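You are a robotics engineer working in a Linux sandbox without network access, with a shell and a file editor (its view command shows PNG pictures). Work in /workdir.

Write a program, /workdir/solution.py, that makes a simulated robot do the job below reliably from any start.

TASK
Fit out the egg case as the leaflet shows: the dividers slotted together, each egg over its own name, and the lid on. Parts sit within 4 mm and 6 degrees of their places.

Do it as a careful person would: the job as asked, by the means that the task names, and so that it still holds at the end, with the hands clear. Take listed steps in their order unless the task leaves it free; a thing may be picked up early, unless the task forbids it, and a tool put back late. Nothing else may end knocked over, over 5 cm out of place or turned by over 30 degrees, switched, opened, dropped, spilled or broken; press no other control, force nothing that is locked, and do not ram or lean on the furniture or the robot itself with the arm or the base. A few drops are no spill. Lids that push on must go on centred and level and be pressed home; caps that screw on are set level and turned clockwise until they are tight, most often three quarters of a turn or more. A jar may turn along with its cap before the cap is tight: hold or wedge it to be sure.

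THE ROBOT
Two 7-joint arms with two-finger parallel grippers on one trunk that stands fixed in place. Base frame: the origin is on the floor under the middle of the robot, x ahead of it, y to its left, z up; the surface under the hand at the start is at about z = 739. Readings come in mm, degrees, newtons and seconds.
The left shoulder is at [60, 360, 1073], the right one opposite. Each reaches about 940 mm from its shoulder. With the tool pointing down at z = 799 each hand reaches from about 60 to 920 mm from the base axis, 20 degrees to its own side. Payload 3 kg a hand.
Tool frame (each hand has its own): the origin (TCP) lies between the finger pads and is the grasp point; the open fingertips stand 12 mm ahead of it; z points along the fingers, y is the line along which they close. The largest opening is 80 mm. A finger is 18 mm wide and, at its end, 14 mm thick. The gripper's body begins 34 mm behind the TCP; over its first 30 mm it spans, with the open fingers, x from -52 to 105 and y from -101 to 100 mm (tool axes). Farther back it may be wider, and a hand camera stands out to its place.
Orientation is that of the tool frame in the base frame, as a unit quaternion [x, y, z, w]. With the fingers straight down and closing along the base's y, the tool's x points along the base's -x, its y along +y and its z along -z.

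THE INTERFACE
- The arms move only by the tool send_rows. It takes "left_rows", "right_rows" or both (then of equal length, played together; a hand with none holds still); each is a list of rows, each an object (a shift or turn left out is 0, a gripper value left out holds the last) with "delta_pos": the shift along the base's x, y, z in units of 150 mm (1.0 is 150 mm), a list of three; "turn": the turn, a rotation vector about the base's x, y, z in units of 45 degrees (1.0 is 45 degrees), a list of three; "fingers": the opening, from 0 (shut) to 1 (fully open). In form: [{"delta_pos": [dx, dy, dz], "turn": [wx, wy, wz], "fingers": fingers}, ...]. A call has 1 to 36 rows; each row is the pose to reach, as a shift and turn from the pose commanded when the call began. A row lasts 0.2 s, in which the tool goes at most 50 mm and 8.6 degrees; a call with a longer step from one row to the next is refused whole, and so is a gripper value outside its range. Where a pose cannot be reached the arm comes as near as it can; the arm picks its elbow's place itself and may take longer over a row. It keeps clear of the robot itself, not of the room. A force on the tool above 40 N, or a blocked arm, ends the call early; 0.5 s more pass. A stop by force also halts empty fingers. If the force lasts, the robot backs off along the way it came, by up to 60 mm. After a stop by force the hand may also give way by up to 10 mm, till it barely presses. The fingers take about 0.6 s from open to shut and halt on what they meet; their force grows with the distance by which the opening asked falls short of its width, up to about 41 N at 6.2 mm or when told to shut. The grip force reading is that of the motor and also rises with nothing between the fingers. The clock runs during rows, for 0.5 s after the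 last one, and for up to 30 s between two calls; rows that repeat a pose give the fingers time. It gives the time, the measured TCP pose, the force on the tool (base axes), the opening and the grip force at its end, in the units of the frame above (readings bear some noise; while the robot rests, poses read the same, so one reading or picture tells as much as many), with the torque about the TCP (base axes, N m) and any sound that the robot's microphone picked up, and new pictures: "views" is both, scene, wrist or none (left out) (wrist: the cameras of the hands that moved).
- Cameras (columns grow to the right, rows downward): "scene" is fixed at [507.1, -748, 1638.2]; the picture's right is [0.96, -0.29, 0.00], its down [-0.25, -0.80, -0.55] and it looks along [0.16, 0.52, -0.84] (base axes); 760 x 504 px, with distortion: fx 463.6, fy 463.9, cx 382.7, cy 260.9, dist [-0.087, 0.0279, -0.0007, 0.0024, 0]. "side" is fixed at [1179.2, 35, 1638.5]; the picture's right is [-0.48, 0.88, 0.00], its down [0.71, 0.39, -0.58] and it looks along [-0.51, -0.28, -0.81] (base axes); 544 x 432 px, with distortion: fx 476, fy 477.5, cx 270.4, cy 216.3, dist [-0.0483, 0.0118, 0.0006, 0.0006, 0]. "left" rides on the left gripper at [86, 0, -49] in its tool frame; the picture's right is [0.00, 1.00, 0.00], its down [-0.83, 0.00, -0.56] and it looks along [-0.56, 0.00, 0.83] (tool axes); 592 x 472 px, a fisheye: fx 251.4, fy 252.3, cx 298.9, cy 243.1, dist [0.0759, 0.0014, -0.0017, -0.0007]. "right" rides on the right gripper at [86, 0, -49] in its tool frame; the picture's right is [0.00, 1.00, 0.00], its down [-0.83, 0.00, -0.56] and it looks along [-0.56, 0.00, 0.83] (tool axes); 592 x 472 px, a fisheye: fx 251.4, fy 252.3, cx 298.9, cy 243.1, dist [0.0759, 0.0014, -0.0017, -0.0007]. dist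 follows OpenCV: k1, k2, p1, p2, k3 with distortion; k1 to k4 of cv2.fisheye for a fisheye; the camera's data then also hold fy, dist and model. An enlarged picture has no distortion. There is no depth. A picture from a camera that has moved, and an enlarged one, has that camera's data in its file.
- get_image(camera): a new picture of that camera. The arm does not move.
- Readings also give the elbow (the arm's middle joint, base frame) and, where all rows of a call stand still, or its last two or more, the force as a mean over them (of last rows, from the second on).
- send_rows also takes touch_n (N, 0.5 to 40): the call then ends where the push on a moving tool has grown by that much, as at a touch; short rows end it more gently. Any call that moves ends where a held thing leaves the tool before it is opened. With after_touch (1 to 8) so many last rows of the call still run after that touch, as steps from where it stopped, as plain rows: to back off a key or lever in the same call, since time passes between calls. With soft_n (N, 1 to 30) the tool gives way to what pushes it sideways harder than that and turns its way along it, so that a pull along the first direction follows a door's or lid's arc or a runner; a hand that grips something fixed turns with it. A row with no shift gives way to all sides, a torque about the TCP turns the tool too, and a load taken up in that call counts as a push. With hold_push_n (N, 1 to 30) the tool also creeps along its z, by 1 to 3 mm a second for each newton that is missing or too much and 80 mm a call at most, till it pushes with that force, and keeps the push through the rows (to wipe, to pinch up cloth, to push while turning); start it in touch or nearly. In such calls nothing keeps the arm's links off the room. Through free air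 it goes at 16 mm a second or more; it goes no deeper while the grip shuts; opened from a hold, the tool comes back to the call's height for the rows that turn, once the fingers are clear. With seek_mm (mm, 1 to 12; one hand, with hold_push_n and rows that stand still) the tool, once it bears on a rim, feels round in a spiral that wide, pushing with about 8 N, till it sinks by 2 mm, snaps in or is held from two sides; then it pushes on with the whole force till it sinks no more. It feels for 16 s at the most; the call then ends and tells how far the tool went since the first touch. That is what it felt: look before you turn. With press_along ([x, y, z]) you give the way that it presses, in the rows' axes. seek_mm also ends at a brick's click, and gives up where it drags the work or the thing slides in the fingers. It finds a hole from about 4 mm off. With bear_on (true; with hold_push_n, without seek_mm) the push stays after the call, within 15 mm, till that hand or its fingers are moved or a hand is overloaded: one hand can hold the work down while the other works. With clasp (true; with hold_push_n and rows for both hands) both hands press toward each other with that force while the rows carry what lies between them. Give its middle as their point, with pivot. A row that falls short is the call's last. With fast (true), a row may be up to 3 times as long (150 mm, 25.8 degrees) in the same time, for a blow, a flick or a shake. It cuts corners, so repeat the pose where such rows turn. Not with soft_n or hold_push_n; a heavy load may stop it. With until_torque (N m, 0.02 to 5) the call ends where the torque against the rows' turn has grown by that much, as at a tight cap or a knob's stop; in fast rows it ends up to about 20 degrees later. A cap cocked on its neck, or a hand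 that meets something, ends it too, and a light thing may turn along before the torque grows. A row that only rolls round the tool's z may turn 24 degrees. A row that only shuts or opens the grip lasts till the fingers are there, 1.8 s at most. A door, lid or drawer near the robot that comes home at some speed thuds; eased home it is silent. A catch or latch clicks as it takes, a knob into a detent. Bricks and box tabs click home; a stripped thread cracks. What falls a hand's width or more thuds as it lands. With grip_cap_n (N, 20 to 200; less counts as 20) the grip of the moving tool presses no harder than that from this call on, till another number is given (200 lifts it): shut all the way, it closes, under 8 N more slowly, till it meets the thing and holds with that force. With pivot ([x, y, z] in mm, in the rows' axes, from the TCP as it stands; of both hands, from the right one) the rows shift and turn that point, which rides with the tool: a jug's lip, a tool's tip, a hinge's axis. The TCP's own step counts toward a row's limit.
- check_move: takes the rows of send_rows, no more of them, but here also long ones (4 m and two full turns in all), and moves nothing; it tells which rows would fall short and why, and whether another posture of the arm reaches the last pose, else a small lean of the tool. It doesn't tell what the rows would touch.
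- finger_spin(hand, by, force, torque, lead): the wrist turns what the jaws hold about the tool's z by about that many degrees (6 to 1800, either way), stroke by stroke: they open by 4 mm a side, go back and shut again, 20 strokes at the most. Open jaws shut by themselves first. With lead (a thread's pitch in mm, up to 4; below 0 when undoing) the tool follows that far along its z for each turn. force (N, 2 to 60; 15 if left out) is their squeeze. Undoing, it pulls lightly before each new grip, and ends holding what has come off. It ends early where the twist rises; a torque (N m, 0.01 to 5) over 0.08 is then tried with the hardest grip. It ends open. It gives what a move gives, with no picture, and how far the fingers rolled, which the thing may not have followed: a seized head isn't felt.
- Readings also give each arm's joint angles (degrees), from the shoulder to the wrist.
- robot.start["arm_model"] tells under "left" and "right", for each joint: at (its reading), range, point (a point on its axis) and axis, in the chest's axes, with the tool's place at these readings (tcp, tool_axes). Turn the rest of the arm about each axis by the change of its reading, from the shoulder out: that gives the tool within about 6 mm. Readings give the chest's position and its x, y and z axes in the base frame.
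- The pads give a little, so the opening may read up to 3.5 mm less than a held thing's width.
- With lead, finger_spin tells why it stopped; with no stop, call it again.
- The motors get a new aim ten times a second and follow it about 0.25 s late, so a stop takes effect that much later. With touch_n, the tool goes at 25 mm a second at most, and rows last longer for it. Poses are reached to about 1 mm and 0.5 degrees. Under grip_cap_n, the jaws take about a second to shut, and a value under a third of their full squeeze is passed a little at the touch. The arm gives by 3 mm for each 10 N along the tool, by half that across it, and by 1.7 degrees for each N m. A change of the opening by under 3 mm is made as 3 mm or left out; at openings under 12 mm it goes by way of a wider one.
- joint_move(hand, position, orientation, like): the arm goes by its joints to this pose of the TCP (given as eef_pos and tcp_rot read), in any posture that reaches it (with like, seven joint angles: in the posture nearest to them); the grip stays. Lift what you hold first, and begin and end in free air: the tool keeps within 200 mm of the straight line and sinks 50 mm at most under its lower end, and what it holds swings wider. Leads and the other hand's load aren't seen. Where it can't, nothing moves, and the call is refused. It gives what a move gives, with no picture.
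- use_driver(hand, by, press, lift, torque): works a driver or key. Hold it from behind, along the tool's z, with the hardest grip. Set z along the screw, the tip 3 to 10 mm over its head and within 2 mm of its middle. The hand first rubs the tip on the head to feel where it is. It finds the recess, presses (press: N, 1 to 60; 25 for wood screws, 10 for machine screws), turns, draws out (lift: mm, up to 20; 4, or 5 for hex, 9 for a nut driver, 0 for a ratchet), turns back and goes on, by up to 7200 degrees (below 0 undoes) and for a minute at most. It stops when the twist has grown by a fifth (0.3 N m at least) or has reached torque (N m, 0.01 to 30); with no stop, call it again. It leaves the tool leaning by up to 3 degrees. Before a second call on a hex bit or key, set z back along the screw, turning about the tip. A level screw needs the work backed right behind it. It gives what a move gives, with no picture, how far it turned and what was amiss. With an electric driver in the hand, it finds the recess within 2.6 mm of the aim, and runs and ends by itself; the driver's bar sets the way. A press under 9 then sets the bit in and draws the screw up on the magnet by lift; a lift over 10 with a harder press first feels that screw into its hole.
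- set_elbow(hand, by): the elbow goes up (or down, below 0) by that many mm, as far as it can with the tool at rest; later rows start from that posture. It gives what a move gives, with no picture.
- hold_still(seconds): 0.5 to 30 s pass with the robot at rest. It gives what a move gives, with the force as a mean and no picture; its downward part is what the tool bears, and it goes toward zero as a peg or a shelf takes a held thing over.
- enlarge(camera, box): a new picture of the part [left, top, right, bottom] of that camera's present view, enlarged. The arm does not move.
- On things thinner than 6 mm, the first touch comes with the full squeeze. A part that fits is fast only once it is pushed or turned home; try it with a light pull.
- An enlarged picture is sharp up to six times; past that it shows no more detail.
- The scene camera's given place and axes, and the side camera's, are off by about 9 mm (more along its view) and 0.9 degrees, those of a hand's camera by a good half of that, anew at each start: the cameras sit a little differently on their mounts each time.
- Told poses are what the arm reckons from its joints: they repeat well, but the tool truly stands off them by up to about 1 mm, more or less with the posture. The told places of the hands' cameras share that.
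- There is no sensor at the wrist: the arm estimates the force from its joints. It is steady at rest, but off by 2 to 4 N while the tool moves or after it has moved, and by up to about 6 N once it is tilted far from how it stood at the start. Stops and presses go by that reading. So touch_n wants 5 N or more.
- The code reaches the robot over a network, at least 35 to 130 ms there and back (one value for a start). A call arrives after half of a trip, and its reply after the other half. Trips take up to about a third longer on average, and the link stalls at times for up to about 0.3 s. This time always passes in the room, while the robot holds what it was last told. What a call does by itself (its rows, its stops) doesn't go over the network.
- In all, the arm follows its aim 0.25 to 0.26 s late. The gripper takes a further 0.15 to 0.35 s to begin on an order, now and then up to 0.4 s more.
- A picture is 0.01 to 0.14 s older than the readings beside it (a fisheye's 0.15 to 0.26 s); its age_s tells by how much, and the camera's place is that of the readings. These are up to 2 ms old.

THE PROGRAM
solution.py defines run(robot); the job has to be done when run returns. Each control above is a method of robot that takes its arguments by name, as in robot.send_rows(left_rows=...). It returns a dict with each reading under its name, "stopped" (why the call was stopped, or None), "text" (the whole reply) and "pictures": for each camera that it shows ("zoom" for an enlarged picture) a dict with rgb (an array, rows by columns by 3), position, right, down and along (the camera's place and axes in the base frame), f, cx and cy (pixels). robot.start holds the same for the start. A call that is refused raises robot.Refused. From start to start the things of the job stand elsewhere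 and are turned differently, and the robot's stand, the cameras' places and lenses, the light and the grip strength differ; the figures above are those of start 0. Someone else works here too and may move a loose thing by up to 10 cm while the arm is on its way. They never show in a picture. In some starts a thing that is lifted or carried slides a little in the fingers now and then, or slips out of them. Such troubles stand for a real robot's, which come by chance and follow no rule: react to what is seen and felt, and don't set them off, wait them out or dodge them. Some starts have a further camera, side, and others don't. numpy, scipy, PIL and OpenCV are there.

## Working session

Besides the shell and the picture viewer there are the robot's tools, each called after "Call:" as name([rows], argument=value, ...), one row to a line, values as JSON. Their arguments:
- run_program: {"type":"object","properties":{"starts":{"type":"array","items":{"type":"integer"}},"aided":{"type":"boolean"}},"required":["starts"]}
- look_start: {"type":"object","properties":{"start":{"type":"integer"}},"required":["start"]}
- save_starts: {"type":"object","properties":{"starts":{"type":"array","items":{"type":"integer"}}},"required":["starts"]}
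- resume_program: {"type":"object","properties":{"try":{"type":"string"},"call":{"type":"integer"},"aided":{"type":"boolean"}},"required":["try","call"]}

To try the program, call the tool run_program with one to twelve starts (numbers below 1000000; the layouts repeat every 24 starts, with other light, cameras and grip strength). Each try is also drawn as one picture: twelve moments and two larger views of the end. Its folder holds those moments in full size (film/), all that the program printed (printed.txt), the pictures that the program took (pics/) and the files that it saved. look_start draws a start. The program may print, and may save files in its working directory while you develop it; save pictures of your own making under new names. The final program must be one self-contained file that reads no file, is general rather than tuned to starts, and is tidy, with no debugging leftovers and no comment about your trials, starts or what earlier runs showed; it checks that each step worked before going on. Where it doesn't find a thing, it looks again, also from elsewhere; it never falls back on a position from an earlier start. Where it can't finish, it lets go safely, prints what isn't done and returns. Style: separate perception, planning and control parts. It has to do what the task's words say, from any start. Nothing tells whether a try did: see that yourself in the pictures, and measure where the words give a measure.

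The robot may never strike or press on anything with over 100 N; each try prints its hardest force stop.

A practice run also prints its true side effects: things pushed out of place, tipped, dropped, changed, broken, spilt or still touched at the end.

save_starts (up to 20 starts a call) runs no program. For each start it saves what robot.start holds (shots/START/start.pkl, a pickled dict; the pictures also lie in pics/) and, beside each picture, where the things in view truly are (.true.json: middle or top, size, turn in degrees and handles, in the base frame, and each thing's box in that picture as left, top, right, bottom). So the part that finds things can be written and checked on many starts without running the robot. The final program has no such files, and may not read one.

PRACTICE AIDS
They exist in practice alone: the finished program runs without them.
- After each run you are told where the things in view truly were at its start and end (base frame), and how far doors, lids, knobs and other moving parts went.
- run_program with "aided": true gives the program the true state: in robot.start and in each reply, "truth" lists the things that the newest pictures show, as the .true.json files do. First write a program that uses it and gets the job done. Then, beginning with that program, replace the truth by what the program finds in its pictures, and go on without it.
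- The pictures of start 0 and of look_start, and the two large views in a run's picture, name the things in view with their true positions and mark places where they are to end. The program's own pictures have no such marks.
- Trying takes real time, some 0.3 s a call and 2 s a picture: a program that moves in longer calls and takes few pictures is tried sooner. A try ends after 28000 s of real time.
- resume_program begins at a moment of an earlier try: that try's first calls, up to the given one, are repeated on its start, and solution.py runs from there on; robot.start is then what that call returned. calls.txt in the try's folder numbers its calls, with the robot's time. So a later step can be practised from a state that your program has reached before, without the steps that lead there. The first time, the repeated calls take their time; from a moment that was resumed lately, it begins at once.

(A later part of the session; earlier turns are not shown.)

```bash
cd /workdir && cat src/25_search.py src/30_bench.py src/40_reach.py src/45_grasps.py src/50_planner.py
```

```text
# =============================================================================
# Perception: searching the table
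# =============================================================================

class PlanView:
    """The edges in some views, laid out on level planes as if seen from straight above."""
    CORNER, SIZE, CELL, DIRECTIONS = np.array([340.0, -780.0]), (230, 390), 4.0, 24

    def __init__(self, views, table):
        self.views, self.table, self.layers = views, table, {}

    def brightening(self, view, height):
        """For each direction, how clearly the view gets brighter that way near each cell."""
        cells = np.moveaxis(np.mgrid[:2 * self.SIZE[0], :2 * self.SIZE[1], :1], 0, -1)[:, :, 0]
        points = cells * self.CELL / 2 + (*self.CORNER, self.table + height)
        plan = cv2.GaussianBlur(np.log(view.sample(view.project(points)) + 15), None, 0.7)
        along_x, along_y = np.gradient(plan, axis=(0, 1))
        slopes = along_x + 1j * along_y
        slope = np.take_along_axis(slopes, np.abs(slopes).argmax(axis=2)[..., None], 2)[..., 0]
        clear, heading = np.abs(slope) ** 2 / (np.abs(slope) ** 2 + 0.035 ** 2), np.angle(slope)
        angles = np.arange(self.DIRECTIONS, dtype=np.float32) * 2 * np.pi / self.DIRECTIONS
        answers = (clear * np.exp(14 * (np.cos(heading - angle) - 1)) for angle in angles)
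        return [cv2.GaussianBlur(cv2.dilate(each, None), None, 1.0)[::2, ::2] for each in answers]

    def layer(self, height):
        if height not in self.layers:
            self.layers[height] = np.max([self.brightening(view, height) for view in self.views], 0)
        return self.layers[height]

    def match(self, edges, yaw):
        """How well level edges, turned by the yaw, fit with their origin at each cell."""
        turned = frame(turn=yaw * Z)
        cells = np.rint(apply(turned, edges[:, :3]) / self.CELL).astype(int)
        outward = apply(turned, edges[:, 6:9])
        ways = np.rint(np.arctan2(outward[:, 1], outward[:, 0]) / (2 * np.pi) * self.DIRECTIONS)
        pad = np.abs(cells[:, :2]).max() + 1
        total = np.zeros(np.add(self.SIZE, 2 * pad), np.float32)
        for (x, y, z), way, beyond in zip(cells, ways.astype(int), edges[:, 9]):
            layer = self.layer(z // 2 * 2 * self.CELL)
            brighter = layer[way % self.DIRECTIONS]
            darker = layer[(way + self.DIRECTIONS // 2) % self.DIRECTIONS]
            total[pad - x:-pad - x, pad - y:-pad - y] += (
                brighter if beyond > 0 else darker if beyond < 0 else np.maximum(brighter, darker))
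        return total[pad:-pad, pad:-pad] / len(edges)

    def candidates(self, edges, yaws, count, apart):
        """The best (score, pose) pairs for a thing that stands on the table."""
        scores = np.array([self.match(edges, yaw) for yaw in yaws])
        best = scores.max(axis=0)
        peaks = np.argwhere(best == ndimage.maximum_filter(best, int(2 * apart / self.CELL) | 1))
        peaks = sorted(map(tuple, peaks), key=lambda cell: -best[cell])[:count]
        return [(best[cell], frame((*(self.CORNER + self.CELL * np.array(cell)), self.table),
                                   yaws[scores[(..., *cell)].argmax()] * Z)) for cell in peaks]


def likely_poses(shape, plans, count, contents=()):
    """The poses, best first, at which the plans suggest that a shape stands.

    `contents` lists (shape, offset) pairs of what stands in it.
    """
    edges, yaws = [shape.from_above], np.arange(-180, 0, 3)
    for inner, offset in contents:
        edges.append(inner.from_above[inner.from_above[:, 2] > 0] + np.r_[offset, np.zeros(7)])
    if isinstance(shape, EggShape):
        yaws = [0]
    elif shape is RACK:
        yaws = np.arange(-180, 180, 4)
    elif shape is LEAFLET:
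        edges = [shape.fixed_edges]
    found = [each for plan in plans for each in plan.candidates(np.vstack(edges), yaws, count, 20)]
    poses = []
    for _, pose in sorted(found, key=lambda each: -each[0]):
        if all(length(pose[:2, 3] - other[:2, 3]) > 20 for other in poses):
            poses.append(pose)
    return poses[:count]


def colour_at(view, points):
    return np.median(view.sample(view.project(points)), axis=0)


def tint(view, points, whites):
    """A colour, judged against white nearby and counting hue more than brightness."""
    ratio = np.log((colour_at(view, points) + 4) / (colour_at(view, whites) + 4))
    return ratio - 0.6 * ratio.mean()


def egg_tint(view, pose):
    eye = apply(inverse(pose), view.pose[:3, 3])
    near_side = circle(48)[circle(48) @ unit(eye * (1, 1, 0)) > 0.35]
    crown = 25 * Z + np.vstack([circle(12) * radius for radius in (2, 4, 6)])
    return tint(view, apply(pose, crown), apply(pose, BOX_HEIGHT * Z + 17 * near_side))


def dot_tints(views, case):
    """The tint of each dot in the empty case, from the views that show it best."""
    tints = []
    for dot in DOTS:
        spot, paper = apply(case, dot + 2 * circle(8)), apply(case, dot + 8 * circle(16))
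        shown = np.array([view.sees(paper, [(CASE, case)]).mean() for view in views])
        tints.append(np.median([tint(view, spot, paper) for view in
                                itertools.compress(views, shown == shown.max())], axis=0))
    return np.array(tints)


def label_agreement(view, pose, screens):
    """How far what shows of the box's side is light and dark as this pose would have it."""
    around = circle(48)
    wall = apply(pose, BOX_RADIUS * around[:, None] + np.arange(4, 18)[:, None] * Z)
    slant = np.sum(unit(view.pose[:3, 3] - wall[:, 4]) * (around @ pose[:3, :3].T), axis=1)
    shown = (slant > 0.12) & view.sees(wall[:, 4], screens)
    if not shown.any():
        return 0.0
    cotton = colour_at(view, apply(pose, BOX_HEIGHT * Z + 17 * around[shown])).mean()
    light = view.sample(view.project(wall[shown])).mean(axis=2)
    black, label = np.median(light.min(axis=1)), np.percentile(light[:, :8], 70, axis=1)
    agrees = (label > black + 0.3 * (cotton - black)) == (around[shown, 1] < -0.64)
    return np.sum(2 * agrees - 1) / len(around)


def fit_egg(shape, place, view, screens):
    """The pose and fit quality of an egg that stands about there, turned any way."""
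    guesses = [place @ frame(turn=yaw * Z) for yaw in range(0, 360, 40)]
    agreement = np.array([label_agreement(view, guess, screens) for guess in guesses])
    fits = [fit_pose(shape, guess, [view], (3, 3, 0, 0, 0, 15), screens)
            for guess in itertools.compress(guesses, agreement > agreement.max() - 0.25)]
    return max(fits, key=lambda fit: fit[1] + 0.6 * label_agreement(view, fit[0], screens))


Sighting = collections.namedtuple("Sighting", "view place tint")  # of an egg not yet named


def name_eggs(shapes, dots, sightings, screens):
    """Match sightings to eggs by colour and size: (index of the egg, pose, quality, tint)."""
    tints = np.array([sighting.tint for sighting in sightings])
    costs = length(dots[:, None] - dots.mean(axis=0) - tints + tints.mean(axis=0))
    likely = costs < 0.15 + np.maximum(costs.min(axis=0), costs.min(axis=1)[:, None])

    @functools.lru_cache(maxsize=None)
    def fit(egg, seen):
        return fit_egg(shapes[egg], sightings[seen].place, sightings[seen].view, screens)

    for egg, seen in np.argwhere(likely):
        costs[egg, seen] -= 2 * (fit(egg, seen)[1] - 0.5)
    return [(egg, *fit(egg, seen), tints[seen])
            for egg, seen in zip(*linear_sum_assignment(costs))]

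# =============================================================================
# Perception: what is known to stand where
# =============================================================================

class Thing:
    def __init__(self, name, shape, seats=()):
        self.name, self.shape = name, shape
        self.seats = list(seats)  # its possible places, in the frame of the case
        self.pose = None          # unknown until it has been seen
        self.home = None          # the rack or the case, while it stands in one
        self.astray = False       # whether it has fallen, and so may lie any way
        self.tint = None          # an egg's colour

    @property
    def is_egg(self):
        return isinstance(self.shape, EggShape)

    @property
    def is_divider(self):
        return isinstance(self.shape, DividerShape)


class Bench:
    """The things of the job. `parts` lists those to be fitted, in the order of work."""

    def __init__(self):
        self.table = None    # its height
        self.outline = None  # round the part of the table that is known to bear things
        self.case, self.rack = Thing("case", CASE), Thing("rack", RACK)
        self.leaflet = Thing("leaflet", LEAFLET)
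        self.dividers = [Thing("long divider", LONG_DIVIDER, [frame(CASE_FLOOR * Z)])]
        for name, x in (("middle", 0), ("left", -CELL_PITCH), ("right", CELL_PITCH)):
            seats = [frame((x, 0, CASE_FLOOR), yaw * Z) for yaw in (90, -90)]
            self.dividers.append(Thing(name + " short divider", SHORT_DIVIDER, seats))
        self.eggs = [Thing(name + " egg", shape, [frame(cell)])
                     for (name, shape), cell in zip(EGGS.items(), CELLS)]
        self.lid = Thing("lid", LID, [frame((CASE_RIM - LID_LIP) * Z)])
        # Within a row the middle eggs go first, the smaller one ahead: that leaves
        # the fingers most room.
        eggs = sorted(self.eggs, key=lambda egg: (
            -egg.seats[0][1, 3], abs(egg.seats[0][0, 3]), egg.shape.half_length))
        self.parts = [*self.dividers, *eggs, self.lid]
        self.things = [self.case, self.rack, self.leaflet, *self.parts]

    def others(self, *left_out):
        """The (shape, pose) pairs of everything that has been seen, but for these."""
        return [(thing.shape, thing.pose) for thing in self.things
                if thing.pose is not None and thing not in left_out]

    def contents(self, holder):
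        return [part for part in self.parts if part.home is holder]

    def update(self, thing, pose):
        """Note a thing's new pose; what stands in it goes along."""
        for part in self.contents(thing):
            part.pose = pose @ inverse(thing.pose) @ part.pose
        thing.pose = pose

    @contextlib.contextmanager
    def supposing(self, thing, pose):
        """Have a thing stand elsewhere for a while, to plan with."""
        true_pose = thing.pose
        self.update(thing, pose)
        yield
        self.update(thing, true_pose)

    def is_seated(self, part):
        """Whether a part's pose is near enough to its place in the case."""
        if part is self.lid:  # it hides the case, but lies this low only with its lip inside
            corners = apply(part.pose, block(*((-half, half) for half in CASE_OUT), (LID_LIP,)))
            return abs(corners[:, 2] - self.case.pose[2, 3] - CASE_RIM).max() < 3.5
        steps = [step_between(self.case.pose @ seat @ frame(part.shape.middle),
                              part.pose @ frame(part.shape.middle)) for seat in part.seats]
        shift, turn = min(steps, key=lambda step: length(step[1]))
        if part.shape is LONG_DIVIDER and length(shift[:2]) + abs(turn[2]) > 2.0:
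            return False  # the short ones would miss its slots
        return length(shift) < 3.8 and length(turn) < 5.5

# =============================================================================
# Planning: what an arm reaches
# =============================================================================

DOWN = frame(turn=180 * Y)  # fingers down, camera toward the robot


def tool_pose(position, yaw=0.0, lean=(0, 0, 0)):
    """The tool pointing down, turned by the yaw and then leaned by a rotation vector."""
    return frame(position, lean) @ frame(turn=yaw * Z) @ DOWN


def lean_of(tool):
    return unit(np.cross(tool[:3, 2], Z)) * (180 - tilt_of(tool))


class Reach:
    """The limits of one arm, taken from the robot's own model of it."""

    def __init__(self, start, side):
        model = start["arm_model"][side]
        joints = np.array(model["point"], float)
        shoulder, elbow, wrist = joints[1], joints[3], joints[5]
        fingers = np.array(model["tool_axes"][2], float)
        self.shoulder = shoulder + start["chest position"]
        self.upper_arm, self.forearm = length(elbow - shoulder), length(wrist - elbow)
        self.hand = (model["tcp"] - wrist) @ fingers
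        self.crank = length(model["tcp"] - wrist - self.hand * fingers)
        low, high = model["range"][6]
        self.easy_twist = -(low + high) / 2 * np.sign(model["axis"][6] @ fingers)
        self.twist_range = (high - low) / 2

    def bearing(self, tools):
        away = tools[..., :3, 3] - self.shoulder
        return np.degrees(np.arctan2(away[..., 1], away[..., 0]))

    def twist(self, tools):
        """How far the last joint stands from the middle of its range."""
        upright = tools @ DOWN
        yaw = np.arctan2(upright[..., 1, 0] - upright[..., 0, 1],
                         upright[..., 0, 0] + upright[..., 1, 1])
        return wrapped(np.degrees(yaw) - self.bearing(tools) - self.easy_twist)

    def yaw(self, tools):
        """The tool's yaw, counted on past half a turn the way the wrist has to go."""
        return self.bearing(tools) + self.easy_twist + self.twist(tools)

    def slack(self, tools):
        """How much further the arm could stretch at each pose; below 0 if it can't get there."""
        fingers = tools[..., :3, 2]
        flange = tools[..., :3, 3] - self.hand * fingers - self.shoulder
        wrist = flange - self.crank * unit(np.cross(fingers, np.cross(flange, fingers)))
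        span = length(wrist)
        at_wrist = (span ** 2 + self.forearm ** 2 - self.upper_arm ** 2) / (2 * span * self.forearm)
        bend = np.degrees(np.arccos(np.sum(unit(wrist) * fingers, axis=-1))
                          - np.arccos(np.clip(at_wrist, -1, 1)))
        in_range = (0 < bend) & (bend < 150) & (abs(self.twist(tools)) < self.twist_range - 15)
        return np.where(in_range, self.upper_arm + self.forearm - span, -100.0)

    def strain(self, tools, least_slack=4.0):
        """A cost that grows toward the arm's limits and is endless beyond them."""
        slack = self.slack(tools)
        cost = 150 / (abs(slack) + 3) + 3 * (self.twist(tools) / 150) ** 4
        return np.where(slack > least_slack, cost, np.inf)

# =============================================================================
# Planning: grasps and clearances
# =============================================================================

# `tool` is the tool's pose in the thing's frame, `width` what lies between the pads.
Grasp = collections.namedtuple("Grasp", "tool width cost")
APPROACH_GAP, RELEASE_GAP = 8.0, 3.0  # how much wider than the thing the fingers stand


def grasp_at(point, width, yaw, pitch=0, roll=0, depth=0.0, cost=0.0):
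    """The grasp that has a point of the thing `depth` ahead of the TCP, between the pads.

    The pitch leans the hand away from its camera, the roll toward one finger.
    """
    on_pad = depth * np.array([-0.5 * np.sin(np.radians(pitch)), 0, 1])
    tool = (frame(point, yaw * Z) @ frame(turn=roll * X) @ frame(turn=pitch * Y)
            @ DOWN @ frame(-on_pad))
    return Grasp(tool, width, cost + abs(pitch) / 10)


def egg_grasps(shape):
    """Grasps along and across the egg, each as deep as the box lets the fingertips go."""
    own_box = [(shape.box_alone, np.eye(4))]
    ways = [(2 * shape.half_length, 90, 0)]
    ways += [(2 * shape.half_width, 0, roll) for roll in (-12, -6, 0, 6, 12)]
    for (width, yaw, roll), flip, pitch in itertools.product(ways, (0, 180), range(-15, 46, 15)):
        for depth in range(4, 9):
            grasp = grasp_at(shape.centre, width, yaw + flip, pitch, roll, depth, 1.5 * (depth - 4))
            if hand_overlap(grasp.tool, width, own_box, 1.0) < 0:
                yield grasp
                break


def box_grasps():
    for yaw, pitch in itertools.product(range(0, 360, 15), (0, 20, 35, 45)):
        yield grasp_at(9 * Z, 2 * BOX_RADIUS, yaw, pitch, depth=5.5, cost=-3)


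def divider_grasps(shape):
    """Grasps from the top; on a short divider they leave room for the long one."""
    places = (0, -26, 26, -72, 72) if shape is LONG_DIVIDER else (-13.5, 13.5)
    for place, yaw, pitch, height in itertools.product(places, (0, 180), (0, 12, 24), (20, 23, 26)):
        yield grasp_at((place, 0, height), DIVIDER_THICKNESS, yaw, pitch,
                       cost=abs(place) / 8 + (height - 20) / 2 + pitch / 6)


def lid_grasps():
    for yaw, pitch in itertools.product(range(0, 360, 15), (0, 15, 30, 40, 48)):
        yield grasp_at((KNOB_FOOT + 4) * Z, 2 * KNOB_RADIUS, yaw, pitch,
                       depth=max(0, pitch - 30) / 3, cost=2 * abs(np.cos(np.radians(yaw))))


def case_grasps():
    end, side = np.add(CASE_OUT, CASE_IN) / 2
    walls = [((x, y * side), 0) for x in (-CELL_PITCH, 0, CELL_PITCH) for y in (-1, 1)]
    walls += [((x * end, 0), 90) for x in (-1, 1)]
    for (place, along), yaw, pitch in itertools.product(walls, (0, 180), (0, 15, 30)):
        yield grasp_at((*place, CASE_RIM - 3), CASE_OUT[0] - CASE_IN[0], along + yaw, pitch,
                       cost=length(place) / 20)


@functools.lru_cache(maxsize=None)
def grasps_of(shape):
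    if isinstance(shape, EggShape):
        return [*egg_grasps(shape), *box_grasps()]
    if isinstance(shape, DividerShape):
        return list(divider_grasps(shape))
    return list(lid_grasps() if shape is LID else case_grasps())


def overlap(points, obstacles, margin):
    """How far the points must rise to be clear of all the (shape, pose) pairs."""
    return max((shape.overlap(pose, points, margin + 10 * (shape is LEAFLET))
                for shape, pose in obstacles), default=-np.inf)


def hand_overlap(tool, opening, obstacles, margin):
    return overlap(apply(tool, hand_shape(round(opening)).wireframe), obstacles, margin)


def way_in(tool):
    """The direction nearest to straight up in which the pads slide off what they held."""
    up = Z - tool[2, 1] * tool[:3, 1]
    return up / up[2]


class FloorPlan:
    """How far each spot of the table is from the nearest thing, and whether it bears."""
    CORNER, SIZE, CELL = np.array([200.0, -900.0]), (600, 900), 2.0

    def __init__(self, bench, *left_out):
        free = np.ones(self.SIZE, np.uint8)
        for shape, pose in bench.others(*left_out):
            self.fill(free, apply(pose, shape.corners))
        beyond = self.fill(np.ones(self.SIZE, np.uint8), bench.outline)
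        self.room, self.overhang = (self.CELL * cv2.distanceTransform(mask, cv2.DIST_L2, 5)
                                    for mask in (free, beyond))

    def cells(self, points):
        cells = np.rint((points[..., :2] - self.CORNER) / self.CELL).astype(np.int32)
        return np.clip(cells, 0, np.subtract(self.SIZE, 1), dtype=np.int32)

    def fill(self, mask, points):
        return cv2.fillConvexPoly(mask, cv2.convexHull(self.cells(points)[:, ::-1].copy()), 0)

    def under(self, layer, shape, poses):
        """The values of a layer under a shape, for each of a stack of poses."""
        half = shape.corners[:, :2].max(axis=0)
        foot = block(*(np.linspace(-size, size, 2 + int(size / 8)) for size in half), (0,))
        if isinstance(shape, EggShape):
            foot = BOX_RADIUS * circle(12)
        cells = self.cells(apply_each(poses, foot))
        return layer[cells[..., 0], cells[..., 1]]

# =============================================================================
# Planning: which hand takes a thing, by which grasp and to where
# =============================================================================

# `goal` is the thing's pose at the release: in the frame of the case for a
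# move that `fits` a part, else in the base frame.
Move = collections.namedtuple("Move", "thing side grasp goal fits")
Seating = collections.namedtuple("Seating", "grasp seat cost")
RELAY_COST, SHIFT_COST = 12.0, 25.0
FITTING_SLACK = 12.0


class Planner:
    def __init__(self, bench, reaches):
        self.bench, self.reaches = bench, reaches
        self.seatings = functools.lru_cache(maxsize=None)(self.find_seatings)

    def find_seatings(self, part):
        """The grasps that get a part into the case, each with the lowest pose it allows.

        Walls and dividers leave the fingers no room beside an egg, so an egg is let
        go above its place. Of the grasps, those with the least fall are kept.
        """
        earlier = self.bench.parts[:self.bench.parts.index(part)]
        inside = [(CASE, np.eye(4))] + [(each.shape, each.seats[0]) for each in earlier]
        fixed = [pair for pair in inside if not isinstance(pair[0], EggShape)]
        found = []
        for grasp, seat in itertools.product(grasps_of(part.shape), part.seats):
            tool, opening = seat @ grasp.tool, grasp.width + RELEASE_GAP
            fall = max(0.0, hand_overlap(tool, opening, fixed, 0.8 if part.is_egg else 1.5),
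                       hand_overlap(tool, grasp.width, inside[len(fixed):], 0.5))
            found.append((fall, Seating(grasp, shifted(seat, fall * Z), grasp.cost + fall)))
        allowed = min(fall for fall, _ in found) + 6 * part.is_egg
        return [seating for fall, seating in found if fall <= allowed]

    def has_room(self, thing, pose, grasp):
        """Whether the open hand fits round the thing if that stands at this pose."""
        tool = pose @ grasp.tool
        hand = apply(tool, hand_shape(round(grasp.width + APPROACH_GAP)).wireframe)
        body = hand[(hand - tool[:3, 3]) @ tool[:3, 2] < -30]
        return (hand[:, 2].min() > self.bench.table + 1
                and overlap(hand, self.bench.others(thing), 1.5) < 0
                and overlap(body, [(thing.shape, pose)], 1.5) < 0)

    def fittings(self, part, poses, case):
        """The costs of taking a part from each pose into the case, by (side, seating)."""
        for (side, reach), seating in itertools.product(self.reaches.items(), self.seatings(part)):
            tool = seating.grasp.tool
            putting = seating.cost + reach.strain(case @ seating.seat @ tool, FITTING_SLACK)
            move = Move(part, side, seating.grasp, seating.seat, fits=True)
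            yield reach.strain(poses @ tool), putting, move

    def fitting(self, part, pose):
        """The best move that takes a part from a pose straight into the case, if there is one."""
        options = [(taking + putting, move)
                   for taking, putting, move in self.fittings(part, pose, self.bench.case.pose)]
        return next((move for cost, move in sorted(options, key=lambda option: option[0])
                     if cost < np.inf and self.has_room(part, pose, move.grasp)), None)

    def carries(self, thing, spots):
        """The costs of taking a thing to each spot, by (side, grasp)."""
        options = []
        for (side, reach), grasp in itertools.product(self.reaches.items(), grasps_of(thing.shape)):
            taking = grasp.cost + reach.strain(thing.pose @ grasp.tool)
            if taking < np.inf and self.has_room(thing, thing.pose, grasp):
                options.append((taking + reach.strain(spots @ grasp.tool), side, grasp))
        return options

    def best_carry(self, thing, spots, spot_costs, suits):
        """The cheapest move to one of the spots that has room and suits, with its cost."""
        options = self.carries(thing, spots)
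        costs = np.array([cost for cost, _, _ in options]).reshape(-1, len(spots)) + spot_costs
        for _ in range(400):
            if not np.any(costs < np.inf):
                break
            option, spot = np.unravel_index(costs.argmin(), costs.shape)
            _, side, grasp = options[option]
            if not self.has_room(thing, spots[spot], grasp):
                costs[option, spot] = np.inf
            elif not suits(spots[spot]):
                costs[:, spot] = np.inf
            else:
                return Move(thing, side, grasp, spots[spot], fits=False), costs[option, spot]
        return None, np.inf

    def spots_round(self, thing, span, step, turns):
        shifts = np.arange(-span, span + 1, step)
        changes = block(shifts, shifts, turns)
        x, y, yaw = (changes + (*thing.pose[:2, 3], yaw_of(thing.pose))).T
        return standing(x, y, self.bench.table, yaw), changes

    def relay(self, part, clear_of=None):
        """A move that sets a part down where some hand can take it on into the case."""
        plan = FloorPlan(self.bench, part)
        spots, changes = self.spots_round(part, 480, 20, np.arange(-180, 180, 30))
        room = plan.under(plan.room, part.shape, spots).min(axis=1)
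        free = (room > 10) & (plan.under(plan.overhang, part.shape, spots).max(axis=1) < 1)
        for pose in (clear_of.thing.pose, clear_of.goal) if clear_of else ():
            free &= length((spots - pose)[:, :2, 3]) > clear_of.thing.shape.radius + 80
        spots, changes, room = spots[free], changes[free], room[free]
        if not len(spots):
            return None
        onward = np.min([taking + putting for taking, putting, _
                         in self.fittings(part, spots, self.bench.case.pose)], axis=0)
        costs = onward + 100 / room + length(changes) / 100
        return self.best_carry(part, spots, costs, lambda spot: self.fitting(part, spot))[0]

    def resting_place(self, thing, side, grasp):
        """The nearest free spot at which a hand can set down what it holds."""
        plan = FloorPlan(self.bench, thing)
        spots, changes = self.spots_round(thing, 400, 16, np.arange(-90, 91, 15))
        room = plan.under(plan.room, thing.shape, spots).min(axis=1)
        costs = (self.reaches[side].strain(spots @ grasp.tool) + 300 / (room + 1)
                 + plan.under(plan.overhang, thing.shape, spots).max(axis=1) + length(changes) / 50)
        return next((spots[best] for best in np.argsort(costs)[:400]
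                     if room[best] > 4 and self.has_room(thing, spots[best], grasp)), None)

    def work_at(self, spots, parts):
        """What it would cost to fit the parts with the case at each of the spots."""
        total = 0.0
        for part in parts:
            costs = [putting + (taking if part.is_divider else min(taking, RELAY_COST))
                     for taking, putting, _ in self.fittings(part, part.pose, spots)]
            best = np.min(costs, axis=0)
            # Later parts may wait for the case to be moved once more.
            total = total + (best if part is parts[0] else np.minimum(best, 3 * SHIFT_COST))
        return total

    def case_slide(self, parts, suits):
        """The slide of the case to where the parts are easiest to fit, with its cost."""
        case = self.bench.case
        plan = FloorPlan(self.bench, case, *self.bench.contents(case))
        spots, changes = self.spots_round(case, 240, 12, np.arange(-27, 28, 9))
        room_now = plan.under(plan.room, CASE, case.pose).min()
        borne = plan.under(plan.overhang, CASE, spots).max(axis=1) < 20
        spots, changes = spots[borne], changes[borne]
        for share in np.linspace(1, 0.1, 10):
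            x, y, yaw = (share * changes + (*case.pose[:2, 3], yaw_of(case.pose))).T
            room = plan.under(plan.room, CASE, standing(x, y, 0, yaw)).min(axis=1)
            free = room >= (12 if share == 1 else min(8, room_now - 2))
            spots, changes = spots[free], changes[free]
        if not len(spots):
            return None, np.inf
        loose = np.array([part.pose[:3, 3] for part in parts if part.is_egg]).reshape(-1, 3)
        beside = np.abs(apply_each(np.linalg.inv(spots), loose)[..., :2]) - CASE_OUT
        crowding = np.sum(np.maximum(0, 70 - length(np.maximum(beside, 0))), axis=1) / 4
        costs = self.work_at(spots, parts) + crowding + length(changes) / 15 + SHIFT_COST
        return self.best_carry(case, spots, costs, suits)

    def within_reach(self, part, spot):
        """Whether the hands could get on with a part if the case stood at this spot."""
        with self.bench.supposing(self.bench.case, spot):
            return (self.work_at(spot, [part]) < np.inf
                    and bool((self.fitting if part.is_divider else self.carries)(part, part.pose)))

    def plain_move(self, parts):
        """A move of the first of the parts, or of the case, that gets that part on."""
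        part, case = parts[0], self.bench.case
        suits = functools.partial(self.within_reach, part)
        staying = self.work_at(case.pose, parts) if suits(case.pose) else np.inf
        if staying == np.inf or not self.bench.contents(case):
            move, cost = self.case_slide(parts, suits)
            if cost < staying or staying == np.inf:
                return move
        return self.fitting(part, part.pose) or self.relay(part)

    def next_move(self, parts):
        """A plain move, else one that takes a later part out of the way of a plain move."""
        if move := self.plain_move(parts):
            return move
        for other in parts[1:]:
            if not other.is_divider:
                with self.bench.supposing(other, shifted(other.pose, -2000 * X)):
                    wanted = self.plain_move([part for part in parts if part is not other])
                if wanted and (move := self.relay(other, wanted)):
                    return move
        return None
```

```bash
cd /workdir && cat src/60_arm.py src/65_pilot.py src/70_scout.py
```

```text
# =============================================================================
# Control: one arm with its fingers and its camera
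# =============================================================================

ROW_TIME, ROW_SHIFT, ROW_TURN, CALL_ROWS = 0.2, 46.0, 7.5, 36
FULL_OPENING, PAD_GIVE = 80.0, 1.3


class Setback(Exception):
    """A step did not work out. The job may look again and have another go."""


class Arm:
    def __init__(self, robot, side):
        self.robot, self.side = robot, side
        self.reach = Reach(robot.start, side)
        self.mount = frame((86, 0, -49))
        self.mount[:3, :3] = CAMERA_AXES
        self.load, self.hold = None, None  # the thing in the fingers and its pose there
        self.load_width = None             # the opening at which they took it
        self.note(robot.start)
        self.aim = self.pose.copy()        # the pose last commanded

    def note(self, reply):
        self.pose = frame(reply[self.side + "_eef_pos"])
        self.pose[:3, :3] = Rotation.from_quat(reply[self.side + "_tcp_rot"]).as_matrix()
        self.opening = reply[self.side + "_width"]
        self.joints = reply[self.side + "_joint angles"]
        self.stopped = reply["stopped"]

    def order(self, control, **arguments):
        """Use one of the robot's controls, and notice if the load was lost meanwhile."""
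        try:
            self.note(control(**arguments))
        except self.robot.Refused as refusal:
            raise Setback(f"the {self.side} arm refused a move: {refusal}") from refusal
        if self.load and self.opening < self.load_width / 2:
            lost, self.load = self.load, None
            lost.pose, lost.astray = self.pose @ self.hold, True
            self.aim = self.pose.copy()
            raise Setback(f"the {lost.name} slipped out of the fingers")

    def send(self, rows, **options):
        self.order(self.robot.send_rows, **{self.side + "_rows": rows}, **options)

    def raise_elbow(self):
        """Go back to the plain posture, elbow on top, if the arm has strayed from it."""
        if abs(self.joints[2]) > 35:
            bearing = float(self.reach.bearing(self.pose))
            self.order(self.robot.joint_move, hand=self.side, position=self.aim[:3, 3].tolist(),
                       orientation=Rotation.from_matrix(self.aim[:3, :3]).as_quat().tolist(),
                       like=[bearing, 10, 0, 110, 0, 60, bearing - float(self.reach.yaw(self.aim))])
            self.aim = self.pose.copy()

    def play(self, poses, opening=None, **options):
        """Go through the poses, one a row, in as few calls as may be, or until stopped."""
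        poses = list(poses)
        while poses:
            rows, turn = [], np.zeros(3)
            while poses and len(rows) < CALL_ROWS and length(turn) < 130:
                last = poses.pop(0)
                shift, turn = step_between(self.aim, last)
                rows.append({"delta_pos": (shift / 150).tolist(), "turn": (turn / 45).tolist()})
                if opening is not None:
                    rows[-1]["fingers"] = opening / FULL_OPENING
            self.send(rows, **options)
            self.aim = self.pose.copy() if self.stopped else last
            if self.stopped:
                return
            dbg('   off', *step_between(last, self.pose))

    def way(self, start, end, row_shift=ROW_SHIFT, row_turn=ROW_TURN, eased=True):
        """Poses for the rows of a straight move that keeps the wrist within its range."""
        first, last = (np.r_[pose[:3, 3], self.reach.yaw(pose), lean_of(pose)]
                       for pose in (start, end))
        change = last - first
        rows = max(length(change[:3]) / row_shift,
                   (length(change[3:]) + 0.4 * length(change[4:])) / row_turn)
        speeds = np.ones(max(1, int(np.ceil(rows))))
        if eased:
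            speeds = np.convolve(speeds, (1, 1, 1))
        stations = first + np.cumsum(speeds)[:, None] / speeds.sum() * change
        return [tool_pose(station[:3], station[3], station[4:]) for station in stations]

    def move(self, *stations, opening=None, **pace):
        """Move through free air by way of the stations and come to rest at the last."""
        poses = []
        for start, end in zip((self.aim, *stations), stations):
            poses += self.way(start, end, **pace)
        self.play(poses + poses[-1:], opening)
        if not self.stopped and not self.is_at(stations[-1], 2.5):
            self.aim = self.pose.copy()
            self.play(self.way(self.aim, stations[-1], **pace))
        if self.stopped or not self.is_at(stations[-1], 6.0):
            raise Setback(f"the {self.side} hand did not get through")
        # Readings scatter about the true command; part of the gap is taken as drift.
        self.aim = stepped(self.aim, *(0.4 * gap for gap in step_between(self.aim, self.pose)))

    def is_at(self, pose, tolerance):
        shift, turn = step_between(self.pose, pose)
        return max(length(shift), 1.5 * length(turn)) < tolerance

    def feel(self, end, force=6.0, speed=15.0):
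        """Move slowly toward a pose. Tells whether something was touched on the way."""
        poses = self.way(self.aim, end, speed * ROW_TIME, eased=False)
        self.play(poses + poses[-1:], touch_n=force)
        return bool(self.stopped)

    def creep(self, end):
        """Feel the way to a pose, trying again after a touch. Returns the way that is left."""
        left = np.inf
        while self.feel(end, speed=25 if left == np.inf else 10):
            before, left = left, length((end - self.pose)[:3, 3])
            if left < 1.0 or left > before - 0.8:
                return left
        return length((end - self.pose)[:3, 3])

    def press(self, force):
        """Press down on what the hand touches and ease off again."""
        start = self.aim
        if not self.feel(shifted(start, -0.9 * force * Z), force, speed=8):
            self.play([start] * 2)

    def wiggle(self, reach, turn):
        """Bear down lightly while circling and turning a little to and fro."""
        phases = np.linspace(0, np.pi, CALL_ROWS)
        self.play(stepped(self.aim, size * reach * np.r_[np.cos(9 * phase), np.sin(9 * phase), 0]
                          - 1.8 * Z, np.sin(4 * phase) * turn * Z)
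                  for phase, size in zip(phases, np.sin(phases)))

    def set_fingers(self, opening, **options):
        self.send([{"fingers": min(opening / FULL_OPENING, 1.0)}], **options)

    def look(self, points=None):
        """A view from the hand's camera, enlarged round the points if there are any."""
        if points is None:
            picture = self.robot.get_image(camera=self.side)["pictures"][self.side]
            self.lens = Lens(picture)
        else:
            box = self.lens.box_round(apply(inverse(self.pose @ self.mount), points))
            picture = self.robot.enlarge(camera=self.side, box=box)["pictures"]["zoom"]
        # The camera's axes are told more finely than the tool's.
        self.pose[:3, :3] = told_camera_pose(picture)[:3, :3] @ CAMERA_AXES.T
        tool = self.pose.copy()
        return View(picture, tool @ self.mount, tool,
                    [(hand_shape(round(self.opening)).in_view, tool)])

# =============================================================================
# Control: getting about over the table
# =============================================================================

SIDES = {"left": 1, "right": -1}


class Pilot:
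    """Moves one hand at a time, clear of the things and of the other arm."""

    def __init__(self, arms, bench):
        self.arms, self.bench = arms, bench

    def travel(self, arm, target, opening=None):
        """Rise as far as the things on the way demand, cross over and come down."""
        points = hand_shape(round(max(opening or 0, arm.opening))).wireframe
        if arm.load:
            points = np.vstack([points, apply(arm.hold, arm.load.shape.wireframe)])
        obstacles = self.bench.others(arm.load)
        way = arm.way(arm.aim, target, 12.0, eased=False)
        level = max(pose[2, 3] + overlap(apply(pose, points), obstacles, 8.0) for pose in way) + 6
        rise, over = (shifted(pose, max(0.0, level - pose[2, 3]) * Z)
                      for pose in (arm.aim, target))
        stations = [station for station, last in ((rise, arm.aim), (over, target))
                    if station[2, 3] > last[2, 3]]
        arm.move(*stations, target, opening=opening)

    def park(self, arm):
        """Take a hand aside, but not so near the shoulder that the upper arm tips back."""
        rest = tool_pose(arm.reach.shoulder + (560, 200 * SIDES[arm.side], -100))
        if length(rest[:3, 3] - arm.pose[:3, 3]) > 20:
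            self.travel(arm, rest)
            arm.raise_elbow()

    def use(self, side):
        """One arm, after the other has made way."""
        for arm in self.arms.values():
            if arm.side != side:
                self.park(arm)
        return self.arms[side]

    def above(self, arm, point, height, turn=0.0, standoff=-30.0):
        """A pose within easy reach from which the hand's camera sees a point."""
        pose = tool_pose(point + height * Z, arm.reach.bearing(frame(point)) + turn)
        pose = shifted(pose, standoff * pose[:3, 0])
        back = unit((arm.reach.shoulder - pose[:3, 3]) * (1, 1, 0))
        poses = [shifted(pose, way * back) for way in range(0, 600, 5)]
        return next((each for each in poses if arm.reach.slack(each) > 25), poses[-1])

# =============================================================================
# Control: taking the cameras to where they see, and keeping the bench up to date
# =============================================================================

TOLD_TABLE = 739.0  # about; only to begin the search with
LOOKOUTS = ((600, -110, 0), (540, 40, -20), (620, -190, 25))  # from the left shoulder: x, y, yaw
GOOD_FIT, SURE_FIT = 0.5, 0.6  # shares of a thing's edges that must be found


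class Scout:
    def __init__(self, pilot, bench):
        self.pilot, self.arms, self.bench = pilot, list(pilot.arms.values()), bench
        self.dots = None

    def nearest_arm(self, pose):
        return min(self.arms, key=lambda arm: length(arm.pose[:2, 3] - pose[:2, 3]))

    def overviews(self):
        """Pairs of views from above, each pair from another place."""
        for x, y, yaw in LOOKOUTS:
            for arm in sorted(self.arms, key=lambda arm: SIDES[arm.side] * arm.pose[1, 3]):
                sign = SIDES[arm.side]
                lookout = tool_pose(arm.reach.shoulder + (x, sign * y, -60), sign * yaw)
                self.pilot.travel(arm, lookout, None if arm.load else FULL_OPENING)
            yield [arm.look() for arm in self.arms]

    def survey(self):
        """Find the table's height, how the cameras sit and where everything stands."""
        bench = self.bench
        for views in self.overviews():
            fits = [fit_pose(CASE, pose, [view], (9, 9, 8, 0, 0, 2)) for view in views
                    for pose in likely_poses(CASE, [PlanView([view], TOLD_TABLE)], 2)]
            case, quality = max(fits, key=lambda fit: fit[1])
            if quality > GOOD_FIT and self.calibrate(case):
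                break
        else:
            raise Setback("the case was not found")
        for views in self.overviews():
            plans = [PlanView([view], bench.table) for view in views]
            for thing in (bench.case, bench.lid):
                self.search(thing, plans)
            if bench.rack.pose is None:
                self.search_rack(bench.dividers, plans)
            self.search_eggs(plans)
            self.search_leaflet(views)
            if all(thing.pose is not None for thing in bench.things):
                break
        bench.outline = np.vstack([apply(pose, shape.corners) for shape, pose in bench.others()])

    def calibrate(self, case):
        tables, all_views = [], []
        for side in SIDES:
            arm, views = self.pilot.use(side), []
            for turn, standoff in ((75, 100), (15, -30), (-45, 100)):
                lookout = self.pilot.above(arm, case[:3, 3], 165, -SIDES[side] * turn, standoff)
                self.pilot.travel(arm, lookout, FULL_OPENING)
                views.append(arm.look(apply(case, 1.1 * CASE.corners)))
            self.pilot.park(arm)
            arm.set_fingers(64.0)
            pads = arm.look(apply(arm.pose, block((-14, 14), (-54, 54), (-14, 20))))
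            mount, case, quality = fit_mount(arm.mount, pads, arm.opening, views[::-1], case)
            dbg('mount', side, p6(mount @ inverse(arm.mount)), p6(case), quality)
            if quality < 0.6:
                return False
            arm.mount = mount
            all_views += views
            tables.append(case[2, 3])
        self.bench.table, self.bench.case.pose = np.mean(tables), case
        self.dots = dot_tints(all_views, case)
        return True

    def inspect(self, thing, guess, arm=None, doubt=4.0):
        """Look closely for an upright thing near a guess; note its pose if it is there."""
        shape, others = thing.shape, self.bench.others(thing)
        view = (arm or self.nearest_arm(guess)).look(apply(guess, shape.corners))
        turn = np.degrees(doubt / shape.radius)
        pose, quality = fit_pose(shape, guess, [view], (doubt, doubt, 1.2, 0, 0, turn), others)
        if thing.is_egg and quality < 0.8:
            turned = fit_egg(shape, pose, view, others)
            if turned[1] > quality + 0.05:
                pose, quality = turned
        dbg('inspect', thing.name, p6(inverse(guess) @ pose), round(quality, 2))
        if quality > GOOD_FIT:
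            self.bench.update(thing, pose)
        return quality > GOOD_FIT

    def measure(self, arm, thing):
        """Whether a thing still stands where it did; if so, note exactly where."""
        foot = self.bench.table + (RACK_TOP if thing.home is self.bench.rack else 0)
        return self.inspect(thing, levelled(thing.pose, foot), arm, doubt=2.5)

    def search(self, thing, plans, arm=None):
        """Find a thing, at its last place or elsewhere in the plans."""
        if thing.pose is not None and self.measure(arm, thing):
            return True
        if thing.is_egg:
            return self.search_egg(thing, plans, arm)
        if self.bench.rack in (thing, thing.home):
            return self.search_rack(self.bench.contents(self.bench.rack), plans, arm)
        return any(self.inspect(thing, pose, arm) for pose in likely_poses(thing.shape, plans, 3))

    def search_rack(self, dividers, plans, arm=None):
        """Find the rack with these dividers in it; the first of them tells its way round."""
        rack = self.bench.rack
        slots = [(0, RACK_SLOTS[self.bench.dividers.index(each)], RACK_TOP) for each in dividers]
        contents = [(divider.shape, slot) for divider, slot in zip(dividers, slots)]
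        witness, offset = (dividers[0], frame(slots[0])) if dividers else (rack, np.eye(4))
        for pose, yaw in itertools.product(likely_poses(RACK, plans, 3, contents), (0, 180)):
            if self.inspect(witness, pose @ frame(turn=yaw * Z) @ offset, arm):
                rack.pose = witness.pose @ inverse(offset)
                for divider, slot in zip(dividers, slots):
                    divider.pose, divider.home = rack.pose @ frame(slot), rack
                return True
        return False

    def egg_sightings(self, plans, count, known, arm=None):
        """Close views of what look like eggs, away from the known things: (view, pose, tint)."""
        shape = EGGS["nightjar"]  # of middling size
        for place in likely_poses(shape, plans, count):
            if overlap(place[None, :3, 3], known, 5.0) < 0:
                view = (arm or self.nearest_arm(place)).look(apply(place, 1.3 * shape.corners))
                pose, quality = fit_egg(shape, place, view, known)
                dbg('   egg?', p6(pose), round(quality, 2), egg_tint(view, pose))
                if quality > 0.35:
                    yield Sighting(view, pose, egg_tint(view, pose))

    def search_eggs(self, plans):
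        """Find the eggs and tell which is which by the coloured dots at the names."""
        eggs = self.bench.eggs
        if all(egg.pose is not None for egg in eggs):
            return
        known = self.bench.others(*eggs)
        seen = list(itertools.islice(self.egg_sightings(plans, 16, known), len(eggs)))
        named = name_eggs([egg.shape for egg in eggs], self.dots, seen, known) if seen else ()
        for index, pose, quality, colour in named:
            dbg('egg', eggs[index].name, p6(pose), round(quality, 2), colour - self.dots[index])
            eggs[index].pose, eggs[index].tint = pose if quality > 0.6 else None, colour

    def search_egg(self, egg, plans, arm):
        known = self.bench.others(egg)
        for view, place, colour in self.egg_sightings(plans, 12, known, arm):
            if min(self.bench.eggs, key=lambda each: length(each.tint - colour)) is egg:
                pose, quality = fit_egg(egg.shape, place, view, known)
                if quality > GOOD_FIT:
                    egg.pose = pose
                    return True
        return False

    def search_leaflet(self, views):
        bench = self.bench
        known = bench.others(bench.leaflet)
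        fits = [fit_pose(LEAFLET, pose, views, (10, 6, 0, 0, 0, 2), known)
                for pose in likely_poses(LEAFLET, [PlanView(views, bench.table)], 20)
                if pose[0, 3] > bench.case.pose[0, 3]
                and overlap(apply(pose, LEAFLET.wireframe), known, 0.0) < 0]
        pose, quality = max(fits, key=lambda fit: fit[1], default=(None, 0))
        dbg('leaflet', pose is not None and p6(pose), round(quality, 2))
        if quality > GOOD_FIT:
            bench.leaflet.pose = pose

    def find_again(self, arm, thing):
        """Look for a thing from above its last place, then from further off."""
        self.pilot.travel(arm, self.pilot.above(arm, thing.pose[:3, 3], 190),
                          None if arm.load else FULL_OPENING)
        if self.search(thing, [PlanView([arm.look()], self.bench.table)], arm):
            return
        for views in self.overviews():
            if self.search(thing, [PlanView([view], self.bench.table) for view in views]):
                return
        raise Setback(f"the {thing.name} was not found again")

    def review(self):
        """Make sure of everything that is not in the case yet, fallen things first."""
        bench = self.bench
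        next(self.overviews())
        loose = [bench.case, *(part for part in bench.parts if part.home is not bench.case)]
        missing = [thing for thing in loose if thing.astray or not self.measure(None, thing)]
        for thing in sorted(missing, key=lambda thing: not thing.astray):
            self.find_again(self.pilot.use("left" if thing.pose[1, 3] > 0 else "right"), thing)

    def watch_load(self, arm):
        """Whether the load is seen in the fingers; if so, note how it lies there."""
        load = arm.load
        view = arm.look(apply(arm.pose @ arm.hold, load.shape.corners))
        firm = np.array((0.5, 0.3, 0.5, 0, 0.5, 0.8) if load.is_divider else (1, 0.6, 1, 1, 1, 2))

        def fit(slide, doubt):
            return fit_pose(load.shape, view.tool @ slide @ arm.hold, [view], firm + doubt,
                            self.bench.others(load), axes=view.tool)

        pose, quality = fit(np.eye(4), 0)
        slides = [frame(way * Z, turn * Y) for way in (0, 5) for turn in (0, -10, 10)]
        slid = max((fit(slide, (3, 0, 3, 0, 5, 0)) for slide in slides), key=lambda each: each[1])
        dbg('hold', load.name, *(f'{p6(inverse(view.tool) @ p @ inverse(arm.hold))} {q:.2f}' for p, q in ((pose, quality), slid)))
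        if slid[1] > quality + 0.05:
            pose, quality = slid
        if quality > SURE_FIT:
            arm.hold = inverse(view.tool) @ pose
        load.pose = arm.pose @ arm.hold
        return quality > SURE_FIT

    def check(self, arm, part):
        """Whether a part that was let go in the case sits at its place."""
        bench = self.bench
        if part is not bench.lid and not self.measure(arm, bench.case):
            self.find_again(arm, bench.case)
        view = arm.look(apply(part.pose, part.shape.corners))
        turn = np.degrees(2 / part.shape.radius)
        doubt = (3, 3, 4, 3, 2, 2) if part is bench.lid else (2, 2, 1.5, turn / 2, turn / 2, turn)
        part.pose, quality = fit_pose(part.shape, part.pose, [view], doubt, bench.others(part))
        dbg('check', part.name, p6(inverse(bench.case.pose @ part.seats[0]) @ part.pose), round(quality, 2))
        return quality > SURE_FIT and bench.is_seated(part)
```

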